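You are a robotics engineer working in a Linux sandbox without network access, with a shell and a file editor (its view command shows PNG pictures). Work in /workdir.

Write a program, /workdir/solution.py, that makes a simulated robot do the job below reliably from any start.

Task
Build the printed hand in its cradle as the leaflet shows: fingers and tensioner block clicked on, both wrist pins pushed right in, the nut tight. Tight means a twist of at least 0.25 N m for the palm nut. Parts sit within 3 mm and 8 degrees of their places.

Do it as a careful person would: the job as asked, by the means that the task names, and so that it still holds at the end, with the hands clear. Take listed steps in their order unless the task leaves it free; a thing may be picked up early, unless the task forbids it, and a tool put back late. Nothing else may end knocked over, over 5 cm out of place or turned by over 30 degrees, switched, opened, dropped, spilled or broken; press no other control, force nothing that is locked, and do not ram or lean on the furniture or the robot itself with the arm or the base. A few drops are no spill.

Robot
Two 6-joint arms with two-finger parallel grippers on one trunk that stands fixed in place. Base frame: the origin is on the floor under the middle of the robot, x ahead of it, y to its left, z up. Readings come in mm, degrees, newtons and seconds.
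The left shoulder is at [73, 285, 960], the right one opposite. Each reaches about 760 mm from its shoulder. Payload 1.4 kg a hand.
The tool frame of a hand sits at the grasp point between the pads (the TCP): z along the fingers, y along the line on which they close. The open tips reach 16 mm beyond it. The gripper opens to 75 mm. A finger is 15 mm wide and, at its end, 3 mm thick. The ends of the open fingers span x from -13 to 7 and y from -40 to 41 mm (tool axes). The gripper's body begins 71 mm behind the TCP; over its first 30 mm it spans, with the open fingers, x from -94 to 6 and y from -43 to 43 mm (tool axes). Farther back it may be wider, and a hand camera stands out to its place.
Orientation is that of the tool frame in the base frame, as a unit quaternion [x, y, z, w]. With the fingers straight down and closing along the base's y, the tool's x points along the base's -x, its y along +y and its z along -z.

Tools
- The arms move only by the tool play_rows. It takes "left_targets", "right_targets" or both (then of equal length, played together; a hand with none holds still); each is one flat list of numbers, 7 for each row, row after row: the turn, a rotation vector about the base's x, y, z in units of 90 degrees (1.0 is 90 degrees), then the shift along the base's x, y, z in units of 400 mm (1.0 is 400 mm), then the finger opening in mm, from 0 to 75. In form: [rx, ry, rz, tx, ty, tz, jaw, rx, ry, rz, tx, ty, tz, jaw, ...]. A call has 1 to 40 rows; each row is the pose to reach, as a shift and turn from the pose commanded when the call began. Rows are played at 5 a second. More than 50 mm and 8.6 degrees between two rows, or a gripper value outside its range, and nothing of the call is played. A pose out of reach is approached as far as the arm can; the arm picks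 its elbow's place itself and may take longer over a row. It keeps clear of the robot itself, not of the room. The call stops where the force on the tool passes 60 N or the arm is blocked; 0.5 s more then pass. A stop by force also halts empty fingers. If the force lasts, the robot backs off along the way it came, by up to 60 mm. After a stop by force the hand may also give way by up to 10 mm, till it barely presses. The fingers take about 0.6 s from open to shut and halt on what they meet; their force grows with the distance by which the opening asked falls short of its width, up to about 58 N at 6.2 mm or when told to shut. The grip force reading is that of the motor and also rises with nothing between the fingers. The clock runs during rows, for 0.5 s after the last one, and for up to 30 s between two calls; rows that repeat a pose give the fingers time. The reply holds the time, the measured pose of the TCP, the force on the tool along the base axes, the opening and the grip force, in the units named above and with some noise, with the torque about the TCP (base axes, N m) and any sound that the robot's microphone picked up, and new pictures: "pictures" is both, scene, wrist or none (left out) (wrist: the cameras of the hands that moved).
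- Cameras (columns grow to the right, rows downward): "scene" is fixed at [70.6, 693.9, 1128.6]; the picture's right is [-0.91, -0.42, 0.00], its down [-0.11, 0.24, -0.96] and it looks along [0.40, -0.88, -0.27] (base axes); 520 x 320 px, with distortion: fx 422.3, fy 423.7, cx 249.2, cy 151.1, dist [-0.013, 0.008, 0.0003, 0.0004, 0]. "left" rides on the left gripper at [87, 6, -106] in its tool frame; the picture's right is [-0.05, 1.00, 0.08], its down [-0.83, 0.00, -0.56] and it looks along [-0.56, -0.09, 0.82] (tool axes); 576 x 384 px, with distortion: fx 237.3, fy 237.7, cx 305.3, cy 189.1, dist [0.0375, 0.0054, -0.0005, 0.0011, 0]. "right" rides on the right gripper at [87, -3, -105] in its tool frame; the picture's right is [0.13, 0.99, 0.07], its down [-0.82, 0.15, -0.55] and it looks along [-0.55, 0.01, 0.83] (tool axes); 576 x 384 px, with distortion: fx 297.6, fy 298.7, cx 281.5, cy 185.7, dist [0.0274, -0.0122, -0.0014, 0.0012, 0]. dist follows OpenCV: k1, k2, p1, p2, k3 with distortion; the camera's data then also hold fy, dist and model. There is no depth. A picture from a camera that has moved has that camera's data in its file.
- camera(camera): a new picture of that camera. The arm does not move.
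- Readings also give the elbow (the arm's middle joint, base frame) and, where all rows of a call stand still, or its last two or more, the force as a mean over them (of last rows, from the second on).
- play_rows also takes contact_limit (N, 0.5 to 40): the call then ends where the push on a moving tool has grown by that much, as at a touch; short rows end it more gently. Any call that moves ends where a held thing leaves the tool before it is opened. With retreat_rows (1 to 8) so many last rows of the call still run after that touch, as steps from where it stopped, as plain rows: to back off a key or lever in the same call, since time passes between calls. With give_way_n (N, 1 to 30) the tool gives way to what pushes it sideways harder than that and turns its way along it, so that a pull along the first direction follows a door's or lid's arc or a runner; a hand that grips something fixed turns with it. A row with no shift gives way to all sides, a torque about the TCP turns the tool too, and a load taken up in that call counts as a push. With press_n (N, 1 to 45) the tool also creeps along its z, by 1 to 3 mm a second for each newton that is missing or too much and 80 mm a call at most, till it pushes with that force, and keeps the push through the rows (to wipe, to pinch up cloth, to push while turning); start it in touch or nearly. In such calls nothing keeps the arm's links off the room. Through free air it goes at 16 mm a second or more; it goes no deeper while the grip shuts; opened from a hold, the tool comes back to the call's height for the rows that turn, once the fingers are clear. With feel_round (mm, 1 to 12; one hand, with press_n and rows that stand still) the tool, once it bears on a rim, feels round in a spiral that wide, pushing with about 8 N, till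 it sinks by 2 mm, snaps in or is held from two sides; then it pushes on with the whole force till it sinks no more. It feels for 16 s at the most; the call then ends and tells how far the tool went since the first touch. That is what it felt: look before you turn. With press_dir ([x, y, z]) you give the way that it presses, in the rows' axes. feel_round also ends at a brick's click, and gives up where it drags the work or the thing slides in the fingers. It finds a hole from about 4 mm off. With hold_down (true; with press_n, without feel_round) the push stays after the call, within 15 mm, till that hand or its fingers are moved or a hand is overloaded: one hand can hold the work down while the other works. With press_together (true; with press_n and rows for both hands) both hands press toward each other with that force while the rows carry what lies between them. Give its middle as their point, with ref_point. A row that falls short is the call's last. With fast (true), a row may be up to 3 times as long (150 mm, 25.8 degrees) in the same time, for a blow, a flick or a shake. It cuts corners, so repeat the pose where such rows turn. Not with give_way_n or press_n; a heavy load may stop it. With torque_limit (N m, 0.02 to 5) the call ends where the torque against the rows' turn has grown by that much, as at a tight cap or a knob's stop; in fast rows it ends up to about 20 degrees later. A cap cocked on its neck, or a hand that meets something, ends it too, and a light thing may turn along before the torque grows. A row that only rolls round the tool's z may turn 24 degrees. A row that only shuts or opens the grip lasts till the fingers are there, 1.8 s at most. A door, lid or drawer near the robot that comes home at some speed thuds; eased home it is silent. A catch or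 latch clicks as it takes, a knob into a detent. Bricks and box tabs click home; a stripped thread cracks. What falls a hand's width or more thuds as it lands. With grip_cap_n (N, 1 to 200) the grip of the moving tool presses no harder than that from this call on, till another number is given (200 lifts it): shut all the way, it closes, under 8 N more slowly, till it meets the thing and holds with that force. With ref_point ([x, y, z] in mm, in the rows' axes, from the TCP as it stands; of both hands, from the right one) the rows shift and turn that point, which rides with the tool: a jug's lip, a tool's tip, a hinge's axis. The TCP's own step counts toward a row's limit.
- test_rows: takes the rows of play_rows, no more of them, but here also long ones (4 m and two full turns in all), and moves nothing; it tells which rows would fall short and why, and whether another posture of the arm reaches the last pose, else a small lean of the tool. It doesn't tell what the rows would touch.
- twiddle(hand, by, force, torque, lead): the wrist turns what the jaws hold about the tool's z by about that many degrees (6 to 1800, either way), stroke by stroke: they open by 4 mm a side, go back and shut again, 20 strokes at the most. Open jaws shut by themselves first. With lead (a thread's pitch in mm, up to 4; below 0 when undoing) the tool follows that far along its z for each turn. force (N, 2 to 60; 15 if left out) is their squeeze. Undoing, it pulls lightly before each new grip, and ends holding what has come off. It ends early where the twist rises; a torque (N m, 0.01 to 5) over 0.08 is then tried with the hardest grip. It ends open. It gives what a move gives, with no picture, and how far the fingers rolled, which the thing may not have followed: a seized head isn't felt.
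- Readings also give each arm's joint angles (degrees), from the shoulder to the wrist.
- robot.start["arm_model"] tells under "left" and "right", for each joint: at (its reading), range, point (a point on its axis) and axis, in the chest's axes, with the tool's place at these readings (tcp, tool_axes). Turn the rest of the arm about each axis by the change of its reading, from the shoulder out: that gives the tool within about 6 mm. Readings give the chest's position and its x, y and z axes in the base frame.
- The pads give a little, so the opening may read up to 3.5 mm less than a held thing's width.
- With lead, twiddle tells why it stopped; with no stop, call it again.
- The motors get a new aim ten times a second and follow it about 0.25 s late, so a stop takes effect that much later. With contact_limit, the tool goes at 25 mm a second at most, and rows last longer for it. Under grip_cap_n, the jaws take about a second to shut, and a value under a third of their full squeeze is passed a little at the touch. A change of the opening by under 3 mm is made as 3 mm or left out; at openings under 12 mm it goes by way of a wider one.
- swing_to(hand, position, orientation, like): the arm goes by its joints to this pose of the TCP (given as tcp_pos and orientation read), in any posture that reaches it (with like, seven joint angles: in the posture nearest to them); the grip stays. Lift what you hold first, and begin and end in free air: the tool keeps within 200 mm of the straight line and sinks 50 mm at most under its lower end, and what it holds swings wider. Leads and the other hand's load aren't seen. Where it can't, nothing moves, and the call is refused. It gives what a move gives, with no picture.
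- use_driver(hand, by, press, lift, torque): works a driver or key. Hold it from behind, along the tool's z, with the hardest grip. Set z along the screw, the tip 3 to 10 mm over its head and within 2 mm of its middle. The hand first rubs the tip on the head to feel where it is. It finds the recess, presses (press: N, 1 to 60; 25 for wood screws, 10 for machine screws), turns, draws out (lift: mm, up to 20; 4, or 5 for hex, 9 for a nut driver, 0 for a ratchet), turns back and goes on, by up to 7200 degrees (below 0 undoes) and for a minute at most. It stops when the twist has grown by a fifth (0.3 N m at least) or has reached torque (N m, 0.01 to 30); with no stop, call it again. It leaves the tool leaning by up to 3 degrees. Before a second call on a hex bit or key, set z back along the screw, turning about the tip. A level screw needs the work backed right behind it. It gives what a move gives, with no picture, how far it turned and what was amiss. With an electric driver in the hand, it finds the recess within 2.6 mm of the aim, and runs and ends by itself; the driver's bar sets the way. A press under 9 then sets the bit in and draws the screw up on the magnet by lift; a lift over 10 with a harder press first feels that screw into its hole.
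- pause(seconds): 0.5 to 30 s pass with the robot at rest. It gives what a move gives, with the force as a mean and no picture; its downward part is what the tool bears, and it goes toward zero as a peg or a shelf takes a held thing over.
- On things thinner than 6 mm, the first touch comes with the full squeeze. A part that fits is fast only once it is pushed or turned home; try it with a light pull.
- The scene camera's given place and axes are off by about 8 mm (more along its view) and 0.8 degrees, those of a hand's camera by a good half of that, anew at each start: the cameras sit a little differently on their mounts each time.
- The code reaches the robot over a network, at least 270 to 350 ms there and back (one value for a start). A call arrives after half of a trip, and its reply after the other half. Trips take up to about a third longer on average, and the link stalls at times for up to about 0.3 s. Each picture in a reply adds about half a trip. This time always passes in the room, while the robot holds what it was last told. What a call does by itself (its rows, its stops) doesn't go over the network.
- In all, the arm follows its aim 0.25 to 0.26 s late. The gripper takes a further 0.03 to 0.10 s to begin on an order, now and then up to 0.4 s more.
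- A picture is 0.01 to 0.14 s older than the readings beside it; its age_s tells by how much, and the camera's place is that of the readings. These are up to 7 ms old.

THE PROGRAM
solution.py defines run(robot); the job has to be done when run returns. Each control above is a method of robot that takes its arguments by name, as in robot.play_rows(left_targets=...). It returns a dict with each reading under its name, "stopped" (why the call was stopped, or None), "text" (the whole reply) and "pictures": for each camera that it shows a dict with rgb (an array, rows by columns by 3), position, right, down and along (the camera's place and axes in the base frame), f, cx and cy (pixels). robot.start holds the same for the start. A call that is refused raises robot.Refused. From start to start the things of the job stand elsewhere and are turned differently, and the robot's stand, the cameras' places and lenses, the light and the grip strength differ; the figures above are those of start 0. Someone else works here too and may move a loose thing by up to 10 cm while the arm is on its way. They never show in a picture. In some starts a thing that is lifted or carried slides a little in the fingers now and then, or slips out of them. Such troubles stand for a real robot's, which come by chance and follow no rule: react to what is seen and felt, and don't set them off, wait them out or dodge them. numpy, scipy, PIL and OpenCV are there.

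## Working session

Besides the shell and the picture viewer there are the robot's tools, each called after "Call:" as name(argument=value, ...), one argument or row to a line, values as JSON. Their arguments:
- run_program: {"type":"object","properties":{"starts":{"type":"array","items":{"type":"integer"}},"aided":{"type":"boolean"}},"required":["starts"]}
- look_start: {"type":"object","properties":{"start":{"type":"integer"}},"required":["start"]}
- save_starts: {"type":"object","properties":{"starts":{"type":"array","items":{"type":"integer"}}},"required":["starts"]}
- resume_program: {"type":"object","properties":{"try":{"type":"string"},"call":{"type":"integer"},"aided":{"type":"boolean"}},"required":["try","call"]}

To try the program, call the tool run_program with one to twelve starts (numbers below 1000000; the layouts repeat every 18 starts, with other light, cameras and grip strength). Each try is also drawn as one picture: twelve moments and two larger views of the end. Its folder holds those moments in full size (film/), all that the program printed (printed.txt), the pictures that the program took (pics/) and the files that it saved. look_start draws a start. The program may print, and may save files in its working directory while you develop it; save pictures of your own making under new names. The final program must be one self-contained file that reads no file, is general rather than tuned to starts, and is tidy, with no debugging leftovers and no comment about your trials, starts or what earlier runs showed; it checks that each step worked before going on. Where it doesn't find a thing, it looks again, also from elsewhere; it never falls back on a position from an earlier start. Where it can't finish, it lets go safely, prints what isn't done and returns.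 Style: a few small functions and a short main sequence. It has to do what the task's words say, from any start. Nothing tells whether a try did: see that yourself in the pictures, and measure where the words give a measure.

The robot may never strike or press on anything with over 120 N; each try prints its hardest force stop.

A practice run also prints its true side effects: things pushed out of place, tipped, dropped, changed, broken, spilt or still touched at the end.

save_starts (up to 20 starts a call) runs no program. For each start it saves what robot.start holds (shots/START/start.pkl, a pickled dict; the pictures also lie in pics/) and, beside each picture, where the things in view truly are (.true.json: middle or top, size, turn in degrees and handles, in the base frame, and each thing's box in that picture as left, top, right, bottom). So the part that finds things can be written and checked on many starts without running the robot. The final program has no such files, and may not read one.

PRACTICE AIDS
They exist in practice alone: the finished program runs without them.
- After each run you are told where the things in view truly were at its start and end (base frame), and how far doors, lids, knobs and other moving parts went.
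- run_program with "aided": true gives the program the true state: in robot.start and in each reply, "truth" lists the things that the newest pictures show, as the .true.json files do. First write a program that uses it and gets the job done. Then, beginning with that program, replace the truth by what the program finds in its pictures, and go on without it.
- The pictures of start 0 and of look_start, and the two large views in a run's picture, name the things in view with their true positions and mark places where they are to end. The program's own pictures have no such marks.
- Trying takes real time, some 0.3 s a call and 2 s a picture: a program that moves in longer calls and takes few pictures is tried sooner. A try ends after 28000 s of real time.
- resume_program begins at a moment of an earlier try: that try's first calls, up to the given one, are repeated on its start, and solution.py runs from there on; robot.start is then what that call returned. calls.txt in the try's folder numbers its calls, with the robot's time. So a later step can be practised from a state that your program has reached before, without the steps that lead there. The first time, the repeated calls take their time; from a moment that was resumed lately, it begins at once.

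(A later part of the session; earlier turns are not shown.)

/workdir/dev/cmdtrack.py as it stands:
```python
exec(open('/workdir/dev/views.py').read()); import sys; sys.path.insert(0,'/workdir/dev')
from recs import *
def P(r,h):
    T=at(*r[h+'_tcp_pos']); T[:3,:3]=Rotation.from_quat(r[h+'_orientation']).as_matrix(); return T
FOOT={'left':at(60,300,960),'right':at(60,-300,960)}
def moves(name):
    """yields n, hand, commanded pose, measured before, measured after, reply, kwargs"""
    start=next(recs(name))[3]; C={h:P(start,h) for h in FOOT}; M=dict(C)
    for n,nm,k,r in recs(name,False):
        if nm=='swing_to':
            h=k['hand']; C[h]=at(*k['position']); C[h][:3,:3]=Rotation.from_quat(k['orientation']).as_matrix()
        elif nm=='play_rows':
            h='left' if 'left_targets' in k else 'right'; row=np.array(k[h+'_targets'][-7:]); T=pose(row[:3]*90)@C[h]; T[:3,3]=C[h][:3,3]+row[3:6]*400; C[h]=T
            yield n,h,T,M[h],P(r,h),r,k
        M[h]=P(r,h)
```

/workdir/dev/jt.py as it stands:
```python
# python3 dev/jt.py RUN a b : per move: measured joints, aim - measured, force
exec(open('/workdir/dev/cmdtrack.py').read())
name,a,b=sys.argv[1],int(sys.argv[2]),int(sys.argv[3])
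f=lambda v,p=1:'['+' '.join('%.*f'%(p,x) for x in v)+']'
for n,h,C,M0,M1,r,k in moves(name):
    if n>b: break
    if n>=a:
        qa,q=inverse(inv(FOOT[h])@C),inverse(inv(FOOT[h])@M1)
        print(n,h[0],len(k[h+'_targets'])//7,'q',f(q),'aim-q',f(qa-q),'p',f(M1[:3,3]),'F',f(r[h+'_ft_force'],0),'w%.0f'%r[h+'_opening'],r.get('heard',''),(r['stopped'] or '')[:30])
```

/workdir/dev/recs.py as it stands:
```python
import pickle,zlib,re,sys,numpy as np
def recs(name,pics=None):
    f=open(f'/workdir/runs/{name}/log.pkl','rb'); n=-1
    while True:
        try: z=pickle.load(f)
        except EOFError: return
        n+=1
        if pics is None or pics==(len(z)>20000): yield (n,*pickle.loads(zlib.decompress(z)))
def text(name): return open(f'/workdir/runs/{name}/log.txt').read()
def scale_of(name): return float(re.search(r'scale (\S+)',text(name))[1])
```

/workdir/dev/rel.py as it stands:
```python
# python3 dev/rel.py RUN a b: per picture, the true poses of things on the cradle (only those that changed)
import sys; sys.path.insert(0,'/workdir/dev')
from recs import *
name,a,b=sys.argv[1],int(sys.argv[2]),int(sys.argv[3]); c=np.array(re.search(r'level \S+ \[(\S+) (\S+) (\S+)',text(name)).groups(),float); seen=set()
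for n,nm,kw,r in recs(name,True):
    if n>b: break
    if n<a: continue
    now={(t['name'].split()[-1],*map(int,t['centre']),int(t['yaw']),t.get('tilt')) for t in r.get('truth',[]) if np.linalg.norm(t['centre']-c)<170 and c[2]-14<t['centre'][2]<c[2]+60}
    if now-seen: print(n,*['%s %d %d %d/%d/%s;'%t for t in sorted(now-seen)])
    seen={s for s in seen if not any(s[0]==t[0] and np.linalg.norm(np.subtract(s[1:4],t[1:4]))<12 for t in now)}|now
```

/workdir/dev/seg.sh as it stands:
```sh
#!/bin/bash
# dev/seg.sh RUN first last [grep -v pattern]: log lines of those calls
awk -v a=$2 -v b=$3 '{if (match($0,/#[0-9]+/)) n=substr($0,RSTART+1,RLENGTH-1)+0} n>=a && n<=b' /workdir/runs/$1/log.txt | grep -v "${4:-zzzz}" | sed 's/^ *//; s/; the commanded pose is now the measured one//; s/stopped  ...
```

View /workdir/v/a.png

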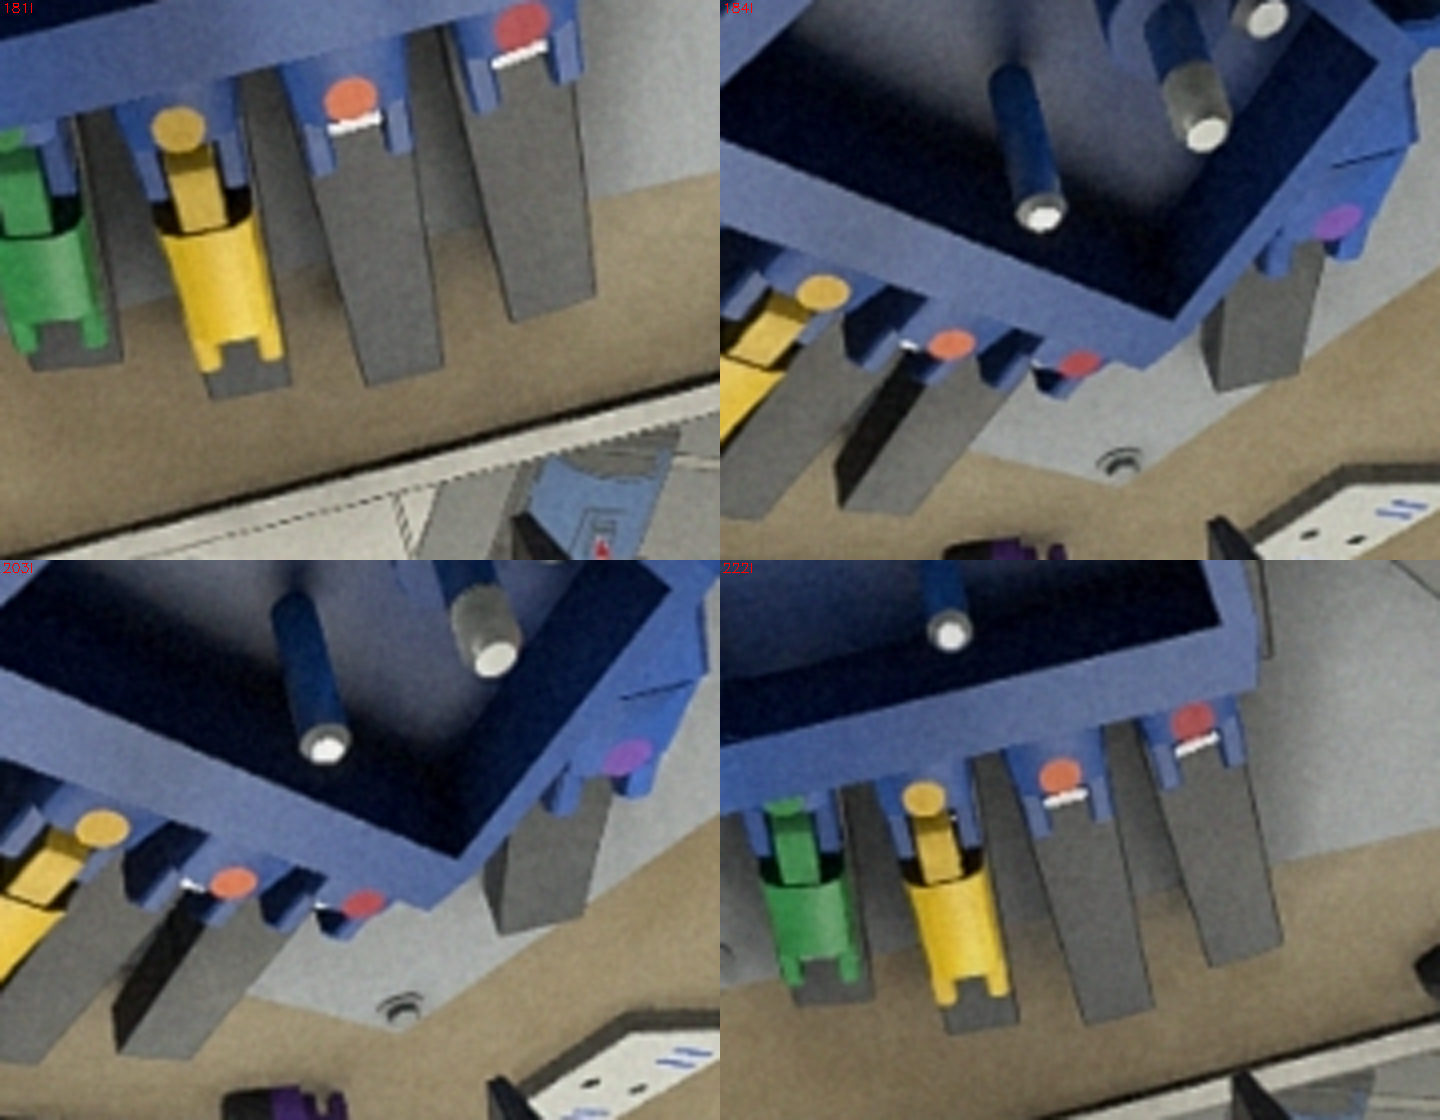

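```bash
cd /workdir; python3 dev/rel.py 021_start51 660 685 | cut -c1-250; python3 dev/jt.py 021_start51 580 612 | cut -c1-150; grep -h "heard" runs/02[01]*/log.txt | sed 's/.*heard/heard/' | cut -c1-60| sort | uniq -c
```

```text
668 link 396 -220 765/-92/0; link 444 -342 767/-93/4; link 454 -252 765/-91/0; link 456 -312 765/-92/0; link 460 -282 765/-91/0; palm 385 -284 775/-92/0; tip 345 -412 744/-3/0; tip 476 -350 766/-92/4;
678 link 443 -341 766/-93/0; palm 384 -284 775/-92/0;
683 link 443 -341 766/-92/0; tip 476 -348 784/-91/1;
580 r 1 q [-5.3 50.3 62.2 66.2 4.0 9.9] aim-q [0.0 -0.1 0.6 -0.6 0.2 0.1] p [476.2 -342.6 791.0] F [2 0 1] w16  
581 r 4 q [-5.3 50.2 62.3 66.1 4.0 10.0] aim-q [-0.0 1.1 1.1 -0.8 0.3 0.2] p [475.9 -342.6 790.7] F [3 -1 6] w16  
583 r 4 q [-5.2 48.5 62.6 66.7 4.0 9.8] aim-q [0.1 -1.0 -0.3 -0.0 0.2 0.1] p [477.0 -342.0 802.6] F [-4 0 -2] w16  
585 r 1 q [-5.1 48.5 61.5 67.7 4.2 10.3] aim-q [0.2 1.1 -0.8 0.5 0.3 0.1] p [479.1 -341.8 806.9] F [-5 1 0] w16  
586 r 2 q [-5.3 51.5 60.2 68.9 4.1 10.0] aim-q [0.2 1.7 0.1 -0.6 0.3 0.4] p [472.8 -342.5 791.3] F [-4 0 3] w16  
587 r 1 q [-5.1 50.6 61.8 67.2 4.4 10.5] aim-q [0.1 -0.2 -0.1 -0.8 0.0 0.2] p [473.5 -341.5 790.7] F [1 -1 2] w16  
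588 r 1 q [-5.2 50.5 60.6 67.3 4.1 10.5] aim-q [0.1 -0.2 -0.3 0.1 -0.1 -0.1] p [480.1 -342.4 795.4] F [-4 -0 -0] w16  
589 r 1 q [-5.3 50.6 61.1 67.5 4.0 10.1] aim-q [0.2 -0.3 0.2 0.5 0.1 0.1] p [475.9 -342.6 793.3] F [6 -0 -1] w16  
591 r 1 q [-5.1 50.1 62.5 66.4 4.2 10.0] aim-q [0.2 -0.4 -0.3 0.2 0.1 0.1] p [474.5 -341.4 791.5] F [-5 -0 -0] w16  
592 r 1 q [-5.1 50.1 62.0 66.8 4.1 10.0] aim-q [0.1 0.8 -1.1 0.7 0.2 0.4] p [475.4 -341.4 792.9] F [-3 -0 0] w16  
593 r 1 q [-5.1 50.9 62.0 65.7 4.1 10.5] aim-q [0.1 1.2 -0.4 0.6 0.3 0.2] p [477.9 -341.4 786.9] F [2 0 1] w16  
594 r 1 q [-5.0 51.9 61.8 65.3 4.2 10.5] aim-q [-0.1 0.6 0.4 0.2 0.2 0.0] p [477.5 -340.8 780.2] F [-1 -0 1] w16  
595 r 1 q [-5.2 51.7 62.7 64.0 4.2 10.4] aim-q [0.0 -0.5 -0.2 0.9 0.1 0.1] p [477.9 -342.2 777.6] F [5 -1 -1] w16  
596 r 1 q [-5.3 51.8 62.7 64.0 4.2 10.5] aim-q [0.1 0.5 -0.0 0.7 0.1 -0.0] p [477.5 -342.6 776.8] F [-1 1 0] w16  
597 r 4 q [-5.1 52.2 63.0 63.3 4.3 10.5] aim-q [-0.1 1.3 0.4 1.1 0.1 -0.0] p [477.8 -342.1 773.3] F [-1 -1 2] w16  
599 r 4 q [-5.1 52.3 63.1 63.2 4.4 10.9] aim-q [-0.0 5.0 1.7 -0.6 0.2 0.2] p [477.7 -342.1 772.2] F [-2 0 14] w16  
600 r 4 q [-5.2 52.7 62.4 64.0 4.4 10.9] aim-q [-0.0 6.6 3.6 -1.9 0.1 -0.0] p [477.0 -342.5 772.3] F [1 -0 22] w16  
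601 r 4 q [-5.3 52.8 63.5 63.3 4.1 10.7] aim-q [-0.0 8.8 4.5 -2.2 0.4 0.2] p [472.5 -342.2 767.3] F [3 -0 30] w16  
602 r 4 q [-5.3 53.1 63.1 63.9 3.9 10.7] aim-q [-0.1 11.4 5.6 -3.5 0.7 0.3] p [471.8 -341.5 766.8] F [-3 -1 38] w16  
603 r 4 q [-5.6 53.2 62.9 64.2 3.4 10.6] aim-q [0.1 14.3 7.4 -4.5 1.3 0.4] p [470.9 -342.0 766.6] F [1 -1 48] w16  
604 r 4 q [-5.6 53.2 63.1 64.2 3.5 10.7] aim-q [0.1 16.7 8.9 -5.1 1.3 0.4] p [470.0 -342.0 766.4] F [4 -1 56] w16  
605 r 11 q [-5.0 52.5 62.2 63.9 4.3 10.7] aim-q [0.1 -0.5 0.1 -0.6 0.5 0.0] p [479.3 -340.9 774.0] F [4 -1 -1] w16  
606 r 3 q [-4.9 52.5 62.2 63.9 4.4 10.6] aim-q [0.1 -0.5 0.1 -0.5 0.4 0.1] p [479.2 -341.0 773.9] F [0 -1 0] w22  
607 r 5 q [-4.8 48.6 57.8 72.8 4.4 10.8] aim-q [0.2 -0.7 -0.6 0.3 0.6 0.3] p [478.3 -339.7 822.1] F [-0 -1 -2] w22  
608 r 3 q [-4.7 48.7 57.5 73.0 4.7 10.8] aim-q [0.0 -0.8 -0.3 0.0 0.2 0.2] p [478.8 -339.6 822.8] F [0 0 -0] w74  
610 r 3 q [-4.7 48.7 57.5 73.0 4.7 10.8] aim-q [0.0 -0.8 -0.3 0.0 0.2 0.2] p [478.8 -339.6 822.9] F [-1 -1 -2] w74  
611 r 19 q [-1.7 37.3 76.8 70.7 -6.7 -72.5] aim-q [0.4 1.0 -0.2 0.0 -0.2 0.0] p [435.7 -333.1 825.1] F [0 -0 1] w74  
      2 heard: pop
     58 heard: snap
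      3 heard: snap | stopped in row 4 (right hand): the arm was blo
      1 heard: thud | stopped in row 10 (right hand): the held thing
      1 heard: thud | stopped in row 12 (right hand): the arm was bl
```

```bash
cd /workdir; cat dev/snaps.py; python3 dev/snaps.py 2>&1 | cut -c1-260; python3 dev/jt.py 021_start45 455 468 | cut -c1-150; python3 dev/rel.py 021_start45 450 470 | cut -c1-250
```

```text
import sys,re,glob
for f in sorted(sum([glob.glob(f'/workdir/runs/{a}*/log.txt') for a in sys.argv[1:]],[])):
    out=[];low=None;F=0
    for l in open(f):
        if m:=re.search(r'LOWER (\w)\w* (link|tip|block) \[(.*?)\]',l):
            v=m[3].split(); low=f'{m[1]}{m[2][0]}(p{v[1]} x{v[3]} y{v[4]} z{v[5]})'; F=4; s=False
        if low and (m:=re.search(r'press \d+ \[\S+ \S+ (\S+)\]',l)): F=max(F,int(m[1]))
        if 'heard' in l and 'snap' in l: s=True; last=int(re.search(r'#(\d+)',l)[1])
        if low and 'RESULT' in l: out.append(f'{low}{F}'+('' if s or F==4 else 'NO')); low=None
    if out: print(f.split('/')[-2],*out)
455 r 1 q [3.1 43.9 74.4 50.3 -9.9 -36.0] aim-q [-0.0 3.3 1.6 -2.8 -0.5 -0.4] p [497.3 -273.3 785.8] F [0 -0 13] w14  
456 r 4 q [3.1 43.9 74.7 49.9 -9.8 -36.0] aim-q [0.0 4.5 2.0 -2.1 -0.5 -0.5] p [496.8 -273.9 784.5] F [-0 -0 15] w14  
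458 r 4 q [3.1 43.8 75.5 49.1 -9.8 -36.0] aim-q [-0.1 6.5 2.9 -0.2 -0.5 -0.3] p [496.0 -273.3 782.8] F [-4 0 22] w14  
459 r 4 q [3.1 44.8 74.9 50.0 -9.8 -36.1] aim-q [-0.0 8.3 4.3 0.4 -0.3 -0.2] p [492.2 -274.1 777.4] F [-2 1 28] w14  
460 r 4 q [3.0 44.9 75.3 49.7 -9.7 -36.0] aim-q [0.0 9.8 5.6 1.5 0.0 -0.4] p [491.0 -274.5 775.1] F [-1 0 32] w14  
461 r 4 q [3.0 45.0 75.6 49.4 -9.7 -36.0] aim-q [0.1 12.7 7.0 3.0 0.3 -0.5] p [490.0 -275.2 773.1] F [-0 1 43] w14  
462 r 4 q [3.2 45.2 75.8 49.5 -9.3 -36.2] aim-q [-0.1 15.6 8.5 4.1 0.2 -0.3] p [487.7 -274.9 771.0] F [-3 1 51] w14  
463 r 4 q [3.2 43.4 76.1 48.5 -9.2 -35.9] aim-q [-0.1 19.9 9.6 5.8 0.2 -0.6] p [496.0 -274.4 783.7] F [-6 1 4] w14 snap stopped in row 4 (right hand):
465 r 4 q [3.1 44.0 74.9 49.6 -9.5 -36.1] aim-q [-0.1 2.8 0.5 -1.4 -1.5 -0.2] p [496.7 -274.1 783.5] F [-4 -1 9] w14 pop 
466 r 3 q [3.1 45.2 75.1 48.4 -10.3 -36.2] aim-q [-0.1 1.5 0.3 -0.2 -0.7 -0.1] p [496.7 -271.8 774.0] F [-0 0 4] w20 snap 
467 r 5 q [3.1 42.1 72.4 55.3 -10.9 -36.9] aim-q [0.1 -0.7 -0.4 0.2 -0.8 0.1] p [493.7 -271.2 806.4] F [-2 -1 -2] w20  
468 r 3 q [3.1 42.0 72.4 55.2 -11.3 -36.9] aim-q [0.0 -0.6 -0.4 0.3 -0.4 -0.0] p [494.5 -269.5 807.5] F [3 0 -0] w74  
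457 link 504 -269 777/-92/2; link 545 -375 775/-92/0; link 554 -297 775/-92/0; link 556 -350 775/-93/0; link 560 -324 775/-93/0; palm 493 -325 784/-92/0; pin 598 -440 756/-96/90; tip 373 -460 756/-11/0;
469 link 502 -269 775/-91/0; link 545 -374 775/-92/0; link 553 -296 775/-91/0; link 556 -349 775/-92/0; link 559 -322 775/-92/0; palm 493 -324 784/-91/0;
```

```bash
cd /workdir && python3 dev/snaps.py 019 021 2>&1 | cut -c1-700; grep "LOWER purple link" runs/021_start45/log.txt
```

```text
019_start18 gl(p-0.3 x-0.0 y-0.7 z3.1)49NO yl(p-0.7 x0.3 y-0.4 z1.6)25 ol(p-0.6 x-0.3 y0.2 z1.2)19 rl(p-0.7 x0.4 y-0.1 z0.8)26 pl(p-0.6 x0.2 y0.3 z0.9)17 gt(p-0.5 x0.1 y0.0 z1.4)23 yt(p0.2 x-0.6 y-0.2 z1.2)19 ot(p-0.6 x-0.2 y-0.1 z0.6)12 rt(p-0.3 x0.4 y-0.3 z0.3)18
021_start38 gl(p-0.8 x0.1 y-0.2 z4.1)50 yl(p-0.1 x-0.3 y-0.2 z1.2)4 ol(p0.1 x-0.7 y0.4 z0.8)4 rl(p0.0 x0.1 y0.3 z0.3)4 pl(p-0.5 x0.2 y0.3 z3.5)33 gt(p0.3 x0.3 y0.3 z0.7)18 yt(p-0.7 x0.4 y0.1 z0.4)19 ot(p0.3 x-0.1 y-0.1 z0.9)52NO ot(p-0.2 x-0.0 y-0.1 z0.5)54NO ot(p-0.2 x0.1 y0.1 z0.4)55NO ot(p-0.3 x0.5 y-0.1 z2.0)43NO rt(p-0.4 x0.3 y-0.1 z1.9)25 tb(p0.5 x-1.3 y-0.3 z2.3)26
021_start39 gl(p-0.1 x0.8 y-0.3 z0.2)52NO yl(p-0.0 x0.3 y-0.2 z1.1)21 ol(p-0.0 x0.6 y0.1 z0.7)11 rl(p-0.3 x0.3 y0.1 z1.2)11 pl(p-0.3 x0.3 y-0.2 z0.7)26 gt(p-0.1 x1.1 y0.4 z-0.2)27 ot(p0.1 x-0.2 y0.1 z0.7)52NO ot(p-0.3 x1.0 y-0.1 z-0.4)52NO ot(p-0.3 x0.9 y-0.0 z-0.3)54NO rt(p0.3 x0.2 y-0.0 z1.2)45 pt(p-0.2 x0.7 y0.2 z1.1)35 tb(p-0.0 x-1.0 y0.2 z1.9)4
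021_start45 gl(p-1.2 x0.2 y-0.9 z1.7)52NO yl(p0.0 x-0.2 y-0.3 z1.6)13 ol(p-0.5 x0.2 y0.0 z1.4)12 rl(p-0.3 x-0.1 y0.1 z1.4)14 pl(p-0.4 x0.3 y0.2 z2.4)51 gt(p-0.1 x0.9 y0.4 z2.4)23 yt(p-0.5 x0.5 y0.5 z0.4)13 ot(p-0.2 x-0.0 y0.1 z0.7)19 rt(p-0.2 x0.9 y-0.2 z0.5)18 pt(p-0.1 x0.4 y0.3 z1.0)20 tb(p-0.5 x0.2 y-0.1 z1.5)11
021_start47 gl(p0.1 x-0.1 y-1.1 z0.6)10 yl(p-0.1 x-0.5 y-0.9 z0.6)24NO yl(p-0.1 x0.5 y-0.5 z0.4)30NO yl(p-0.3 x0.1 y-0.9 z0.7)28NO yl(p-0.4 x0.5 y-0.4 z0.3)27NO
021_start48 gl(p-0.6 x-0.4 y-0.8 z1.5)29NO yl(p0.3 x-2.2 y-1.0 z2.6)12 ol(p0.1 x-1.5 y-0.3 z2.2)12 rl(p-0.2 x-1.6 y0.0 z2.9)18 pl(p-0.0 x0.3 y0.3 z1.5)11 gt(p0.6 x-1.5 y-0.3 z1.7)24 yt(p-0.0 x-1.0 y0.2 z0.9)12 ot(p0.8 x-2.0 y-0.2 z2.9)19 rt(p-0.3 x-0.0 y-0.5 z0.5)21 pt(p0.1 x-0.1 y-0.1 z1.2)19
021_start51 gl(p-0.7 x1.1 y-0.8 z0.8)37NO yl(p-0.5 x1.0 y-0.1 z1.1)54NO ol(p-0.3 x-0.0 y-0.2 z1.3)22 rl(p-0.7 x-0.0 y0.4 z1.4)32 pl(p-0.4 x-0.2 y0.6 z2.0)46 gt(p-0.9 x2.4 y0.2 z-3.4)56NO gt(p-0.2 x-0.5 y0.5 z-0.8)49NO gt(p-0.4 x0.7 y-0.5 z-1.3)48NO gt(p-0.2 x0.2 y-0.4 z-0.7)46NO gt(p-0.1 x0.3 y0.6 z-1.0)55NO ot(p-0.4 x-0.0 y-0.2 z0.5)21 rt(p-0.6 x0.5 y-0.3 z0.2)14 pt(p-0.0 x0.3 y-0.1 z1.0)17 tb(p-0.6 x0.1 y0.3 z1.7)21
  #390 LOWER purple link [0.1 0.7 -0.3 -3.9 2.0 15.5] base [0.1 -0.1 -1.0 0.7 0.2 0.2]
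  #413 LOWER purple link [0.0 0.2 -0.2 -3.4 1.6 15.3] base [0.2 0.0 -0.9 0.9 0.4 -0.0]
  #432 LOWER purple link [-0.6 0.3 -0.2 -3.1 1.4 15.2] base [0.2 -0.1 -0.8 0.9 0.5 0.0]
  #457 LOWER purple link [0.4 -0.4 -0.0 0.3 0.2 2.4] base [0.1 0.2 -0.6 1.5 -0.2 0.3]
```

```bash
cd /workdir
W=170 dev/seg.sh 021_start38 1104 1125 "stops so"; python3 dev/jt.py 021_start38 1105 1114 | cut -c1-150; W=170 dev/seg.sh 021_start48 815 909 "stops so" | head -24;  python3 dev/jt.py 021_start48 822 836 | cut -c1-150
```

```text
#1104 RESULT red tip e=0.63 c=0.81 lat 2.2 ray 0.5 rot 0.8 [-0.0 0.0 -0.2 0.4 0.4 0.0] | true [-0.7 1.0 1.4] -95 0
#1104 FAST red tip True real=1965
#1104 t=167 PLAN purple tip at [184 -332 747 -1 1] right cost 16 w 14 lean 6  
#1105 play_rows F=[2.3, -2.1, 0.7] w=74.8 right hand out of reach, approached as far as the arm can: row 12 (row 12: the arm would meet the robot's body; short by 7.0 mm 
#1107 confirm True e=0.48 c=0.29 lat 0.2 ray -3.6 rot 2.0 | true [1.6 0.4 1.4] -137 0
#1109 play_rows F=[1.4, -0.2, 0.5] w=26.3 right hand out of reach, approached as far as the arm can: row 1 (row 1: the arm would meet the robot's body; short by 9.0 mm an
purple tip: the hand was held up
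#1114 find purple tip 1v 0.24 [184 -332 747 1 0] | true [1.5 -0.2 1.2] -137 0
#1114 t=171 PLAN purple tip at [184 -332 747 1 0] right cost 14 w 14 lean 6  
#1115 play_rows F=[1.5, 0.2, -0.2] w=74.8 right hand out of reach, approached as far as the arm can: row 1 (row 1: the arm would meet the robot's body; short by 19.0 mm a
#1117 confirm True e=0.50 c=0.36 lat 0.1 ray 4.3 rot 1.8 | true [1.4 -0.2 1.2] -137 0
#1119 play_rows F=[0.6, 0.0, 0.1] w=26.3 right hand out of reach, approached as far as the arm can: row 1 (row 1: the arm would meet the robot's body; short by 14.0 mm an
purple tip: the hand was held up
#1124 find purple tip 1v 0.28 [184 -332 747 1 0] | true [1.4 -0.4 1.2] -137 0
#1124 t=175 PLAN purple tip at [184 -332 747 1 0] right cost 14 w 14 lean 6  
#1125 play_rows F=[0.7, -0.1, 0.2] w=74.4 right hand out of reach, approached as far as the arm can: row 1 (row 1: the arm would meet the robot's body; short by 22.0 mm a
1105 r 13 q [-11.2 -9.5 128.0 57.3 -1.2 -8.6] aim-q [0.6 -5.9 8.8 -3.1 0.5 0.8] p [228.4 -336.6 857.0] F [2 -2 1] w75  
1108 r 3 q [-11.3 -9.6 128.0 57.3 -1.1 -8.4] aim-q [0.1 0.1 -0.0 -0.0 -0.1 -0.2] p [228.2 -337.0 857.1] F [0 0 -1] w26  
1109 r 7 q [-11.4 -9.4 129.0 56.2 -1.1 -8.5] aim-q [0.2 8.4 14.6 -21.7 0.2 1.8] p [226.3 -336.8 852.9] F [1 -0 0] w26  
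1111 r 3 q [-11.3 -9.4 129.0 56.2 -1.1 -8.5] aim-q [-0.1 0.0 0.0 -0.0 -0.0 0.0] p [226.4 -336.6 853.0] F [0 -1 0] w34  
1112 r 1 q [-11.4 -11.0 128.4 57.5 -0.8 -8.6] aim-q [-0.1 -0.2 -0.5 0.2 0.1 -0.0] p [227.3 -338.0 859.9] F [-2 0 -1] w34  
1113 r 3 q [-11.3 -11.0 128.3 57.6 -0.8 -8.5] aim-q [-0.2 -0.3 -0.4 0.1 0.1 -0.1] p [227.6 -337.8 860.2] F [1 0 -2] w75  
#815 RESULT tendon bar e=0.71 c=0.19 lat 3.0 ray -0.9 rot 0.7 [-0.0 -0.1 -0.2 -0.7 0.3 0.1] | true [0.7 -0.5 -0.2] -85 0
#815 FAST tendon bar True real=1271
#815 t=130 PLAN cover at [664 141 746 121 1] left cost 46 w 50 lean 36 (0, 0, -20) relay [336 80 745 0 0]
#821 confirm True e=0.78 c=0.78 lat 1.8 ray 2.7 rot 0.5 | true [-0.0 -0.3 -1.6] 32 0
#824 confirm True e=0.69 c=0.62 lat 7.6 ray 1.7 rot 0.7 | true [-6.6 2.5 -1.6] 32 0
cover: the grip missed
#841 play_rows F=[0.0, 0.0, 0.3] w=8.0 left hand out of reach, approached as far as the arm can: row 1 (row 1: the arm can't take that pose from this posture; short by 0.
#845 find cover 1v 0.39 [735 121 745 139 0] | true [-22.2 -2.3 -1.2] 50 0
cover: it cannot be reached
#849 find cover 1v 0.38 NOT FOUND 
#867 find cover 8v 0.67 [711 117 745 140 1] | true [2.3 2.3 -1.2] 50 0
cover: it cannot be reached
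#871 find cover 1v 0.38 NOT FOUND 
#888 find cover 8v 0.67 [710 116 745 140 1] | true [2.4 2.7 -1.1] 50 0
cover: it cannot be reached
#892 find cover 1v 0.38 NOT FOUND 
#909 find cover 8v 0.66 [711 117 745 140 1] | true [2.1 1.8 -1.1] 50 0
cover: it cannot be reached
NOT DONE cover
#909 t=145 PLAN nut at [593 124 746 -19 2] left cost 6 w 23 lean 25  relay [350 60 745 45 0]
822 l 3 q [-21.6 54.6 45.6 52.0 -26.5 -66.4] aim-q [0.1 1.3 -1.3 0.6 0.2 0.2] p [613.3 121.9 846.8] F [-4 1 -0] w65  
823 l 6 q [-17.9 68.9 31.0 51.5 -25.3 -62.5] aim-q [-0.0 0.5 -0.0 0.4 0.1 0.2] p [653.9 145.9 790.3] F [-7 2 1] w65  
825 l 1 q [-18.3 70.6 28.1 52.9 -25.7 -62.5] aim-q [-0.2 0.4 0.6 -0.4 -0.2 0.1] p [655.5 141.7 788.4] F [-2 2 0] w65  
826 l 1 q [-18.2 70.3 29.9 50.8 -25.7 -62.6] aim-q [-0.3 -1.2 0.1 -0.3 -0.2 -0.1] p [656.4 143.0 783.7] F [-2 1 0] w65  
827 l 1 q [-18.4 69.9 27.8 51.7 -25.6 -62.6] aim-q [-0.2 -0.9 0.1 -0.1 -0.2 -0.2] p [662.5 138.2 798.9] F [-3 2 -0] w65  
828 l 1 q [-18.2 70.1 29.8 50.9 -25.6 -62.8] aim-q [-0.2 0.6 -0.5 0.3 -0.3 -0.0] p [657.2 141.9 786.1] F [-3 1 0] w65  
829 l 1 q [-18.4 70.2 27.3 52.6 -25.9 -62.8] aim-q [-0.1 0.7 -0.0 -0.0 -0.1 0.1] p [661.0 139.4 797.9] F [-10 4 2] w65  
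830 l 1 q [-18.4 70.3 28.6 51.8 -25.9 -62.7] aim-q [0.1 0.6 1.0 -1.0 0.3 0.2] p [658.1 141.1 790.0] F [0 -0 2] w65  
831 l 2 q [-18.3 70.9 30.0 49.7 -26.0 -62.5] aim-q [0.1 1.4 0.8 -1.6 0.6 -0.1] p [657.8 141.8 778.5] F [-2 0 6] w65  
832 l 1 q [-18.2 70.9 30.0 49.6 -25.9 -62.5] aim-q [0.0 1.8 0.2 -1.9 1.0 -0.4] p [658.4 142.6 778.7] F [-11 3 5] w65  
833 l 1 q [-18.4 71.1 29.6 49.9 -26.0 -62.6] aim-q [0.0 2.0 0.3 -2.5 1.3 -0.5] p [658.3 141.1 778.7] F [-5 2 4] w65  
834 l 1 q [-18.2 71.3 29.5 49.9 -25.9 -62.6] aim-q [0.0 2.1 1.1 -3.2 1.5 -0.6] p [658.5 142.0 777.9] F [-10 3 6] w65  
835 l 1 q [-18.4 71.0 30.1 49.5 -26.0 -62.6] aim-q [0.1 2.5 1.7 -2.8 1.8 -0.7] p [657.8 141.2 777.4] F [3 -0 9] w65  
836 l 1 q [-18.3 71.0 30.3 49.3 -26.0 -62.6] aim-q [0.1 3.4 0.7 -2.6 2.1 -0.8] p [657.9 141.6 776.9] F [-1 -1 10] w65  
```

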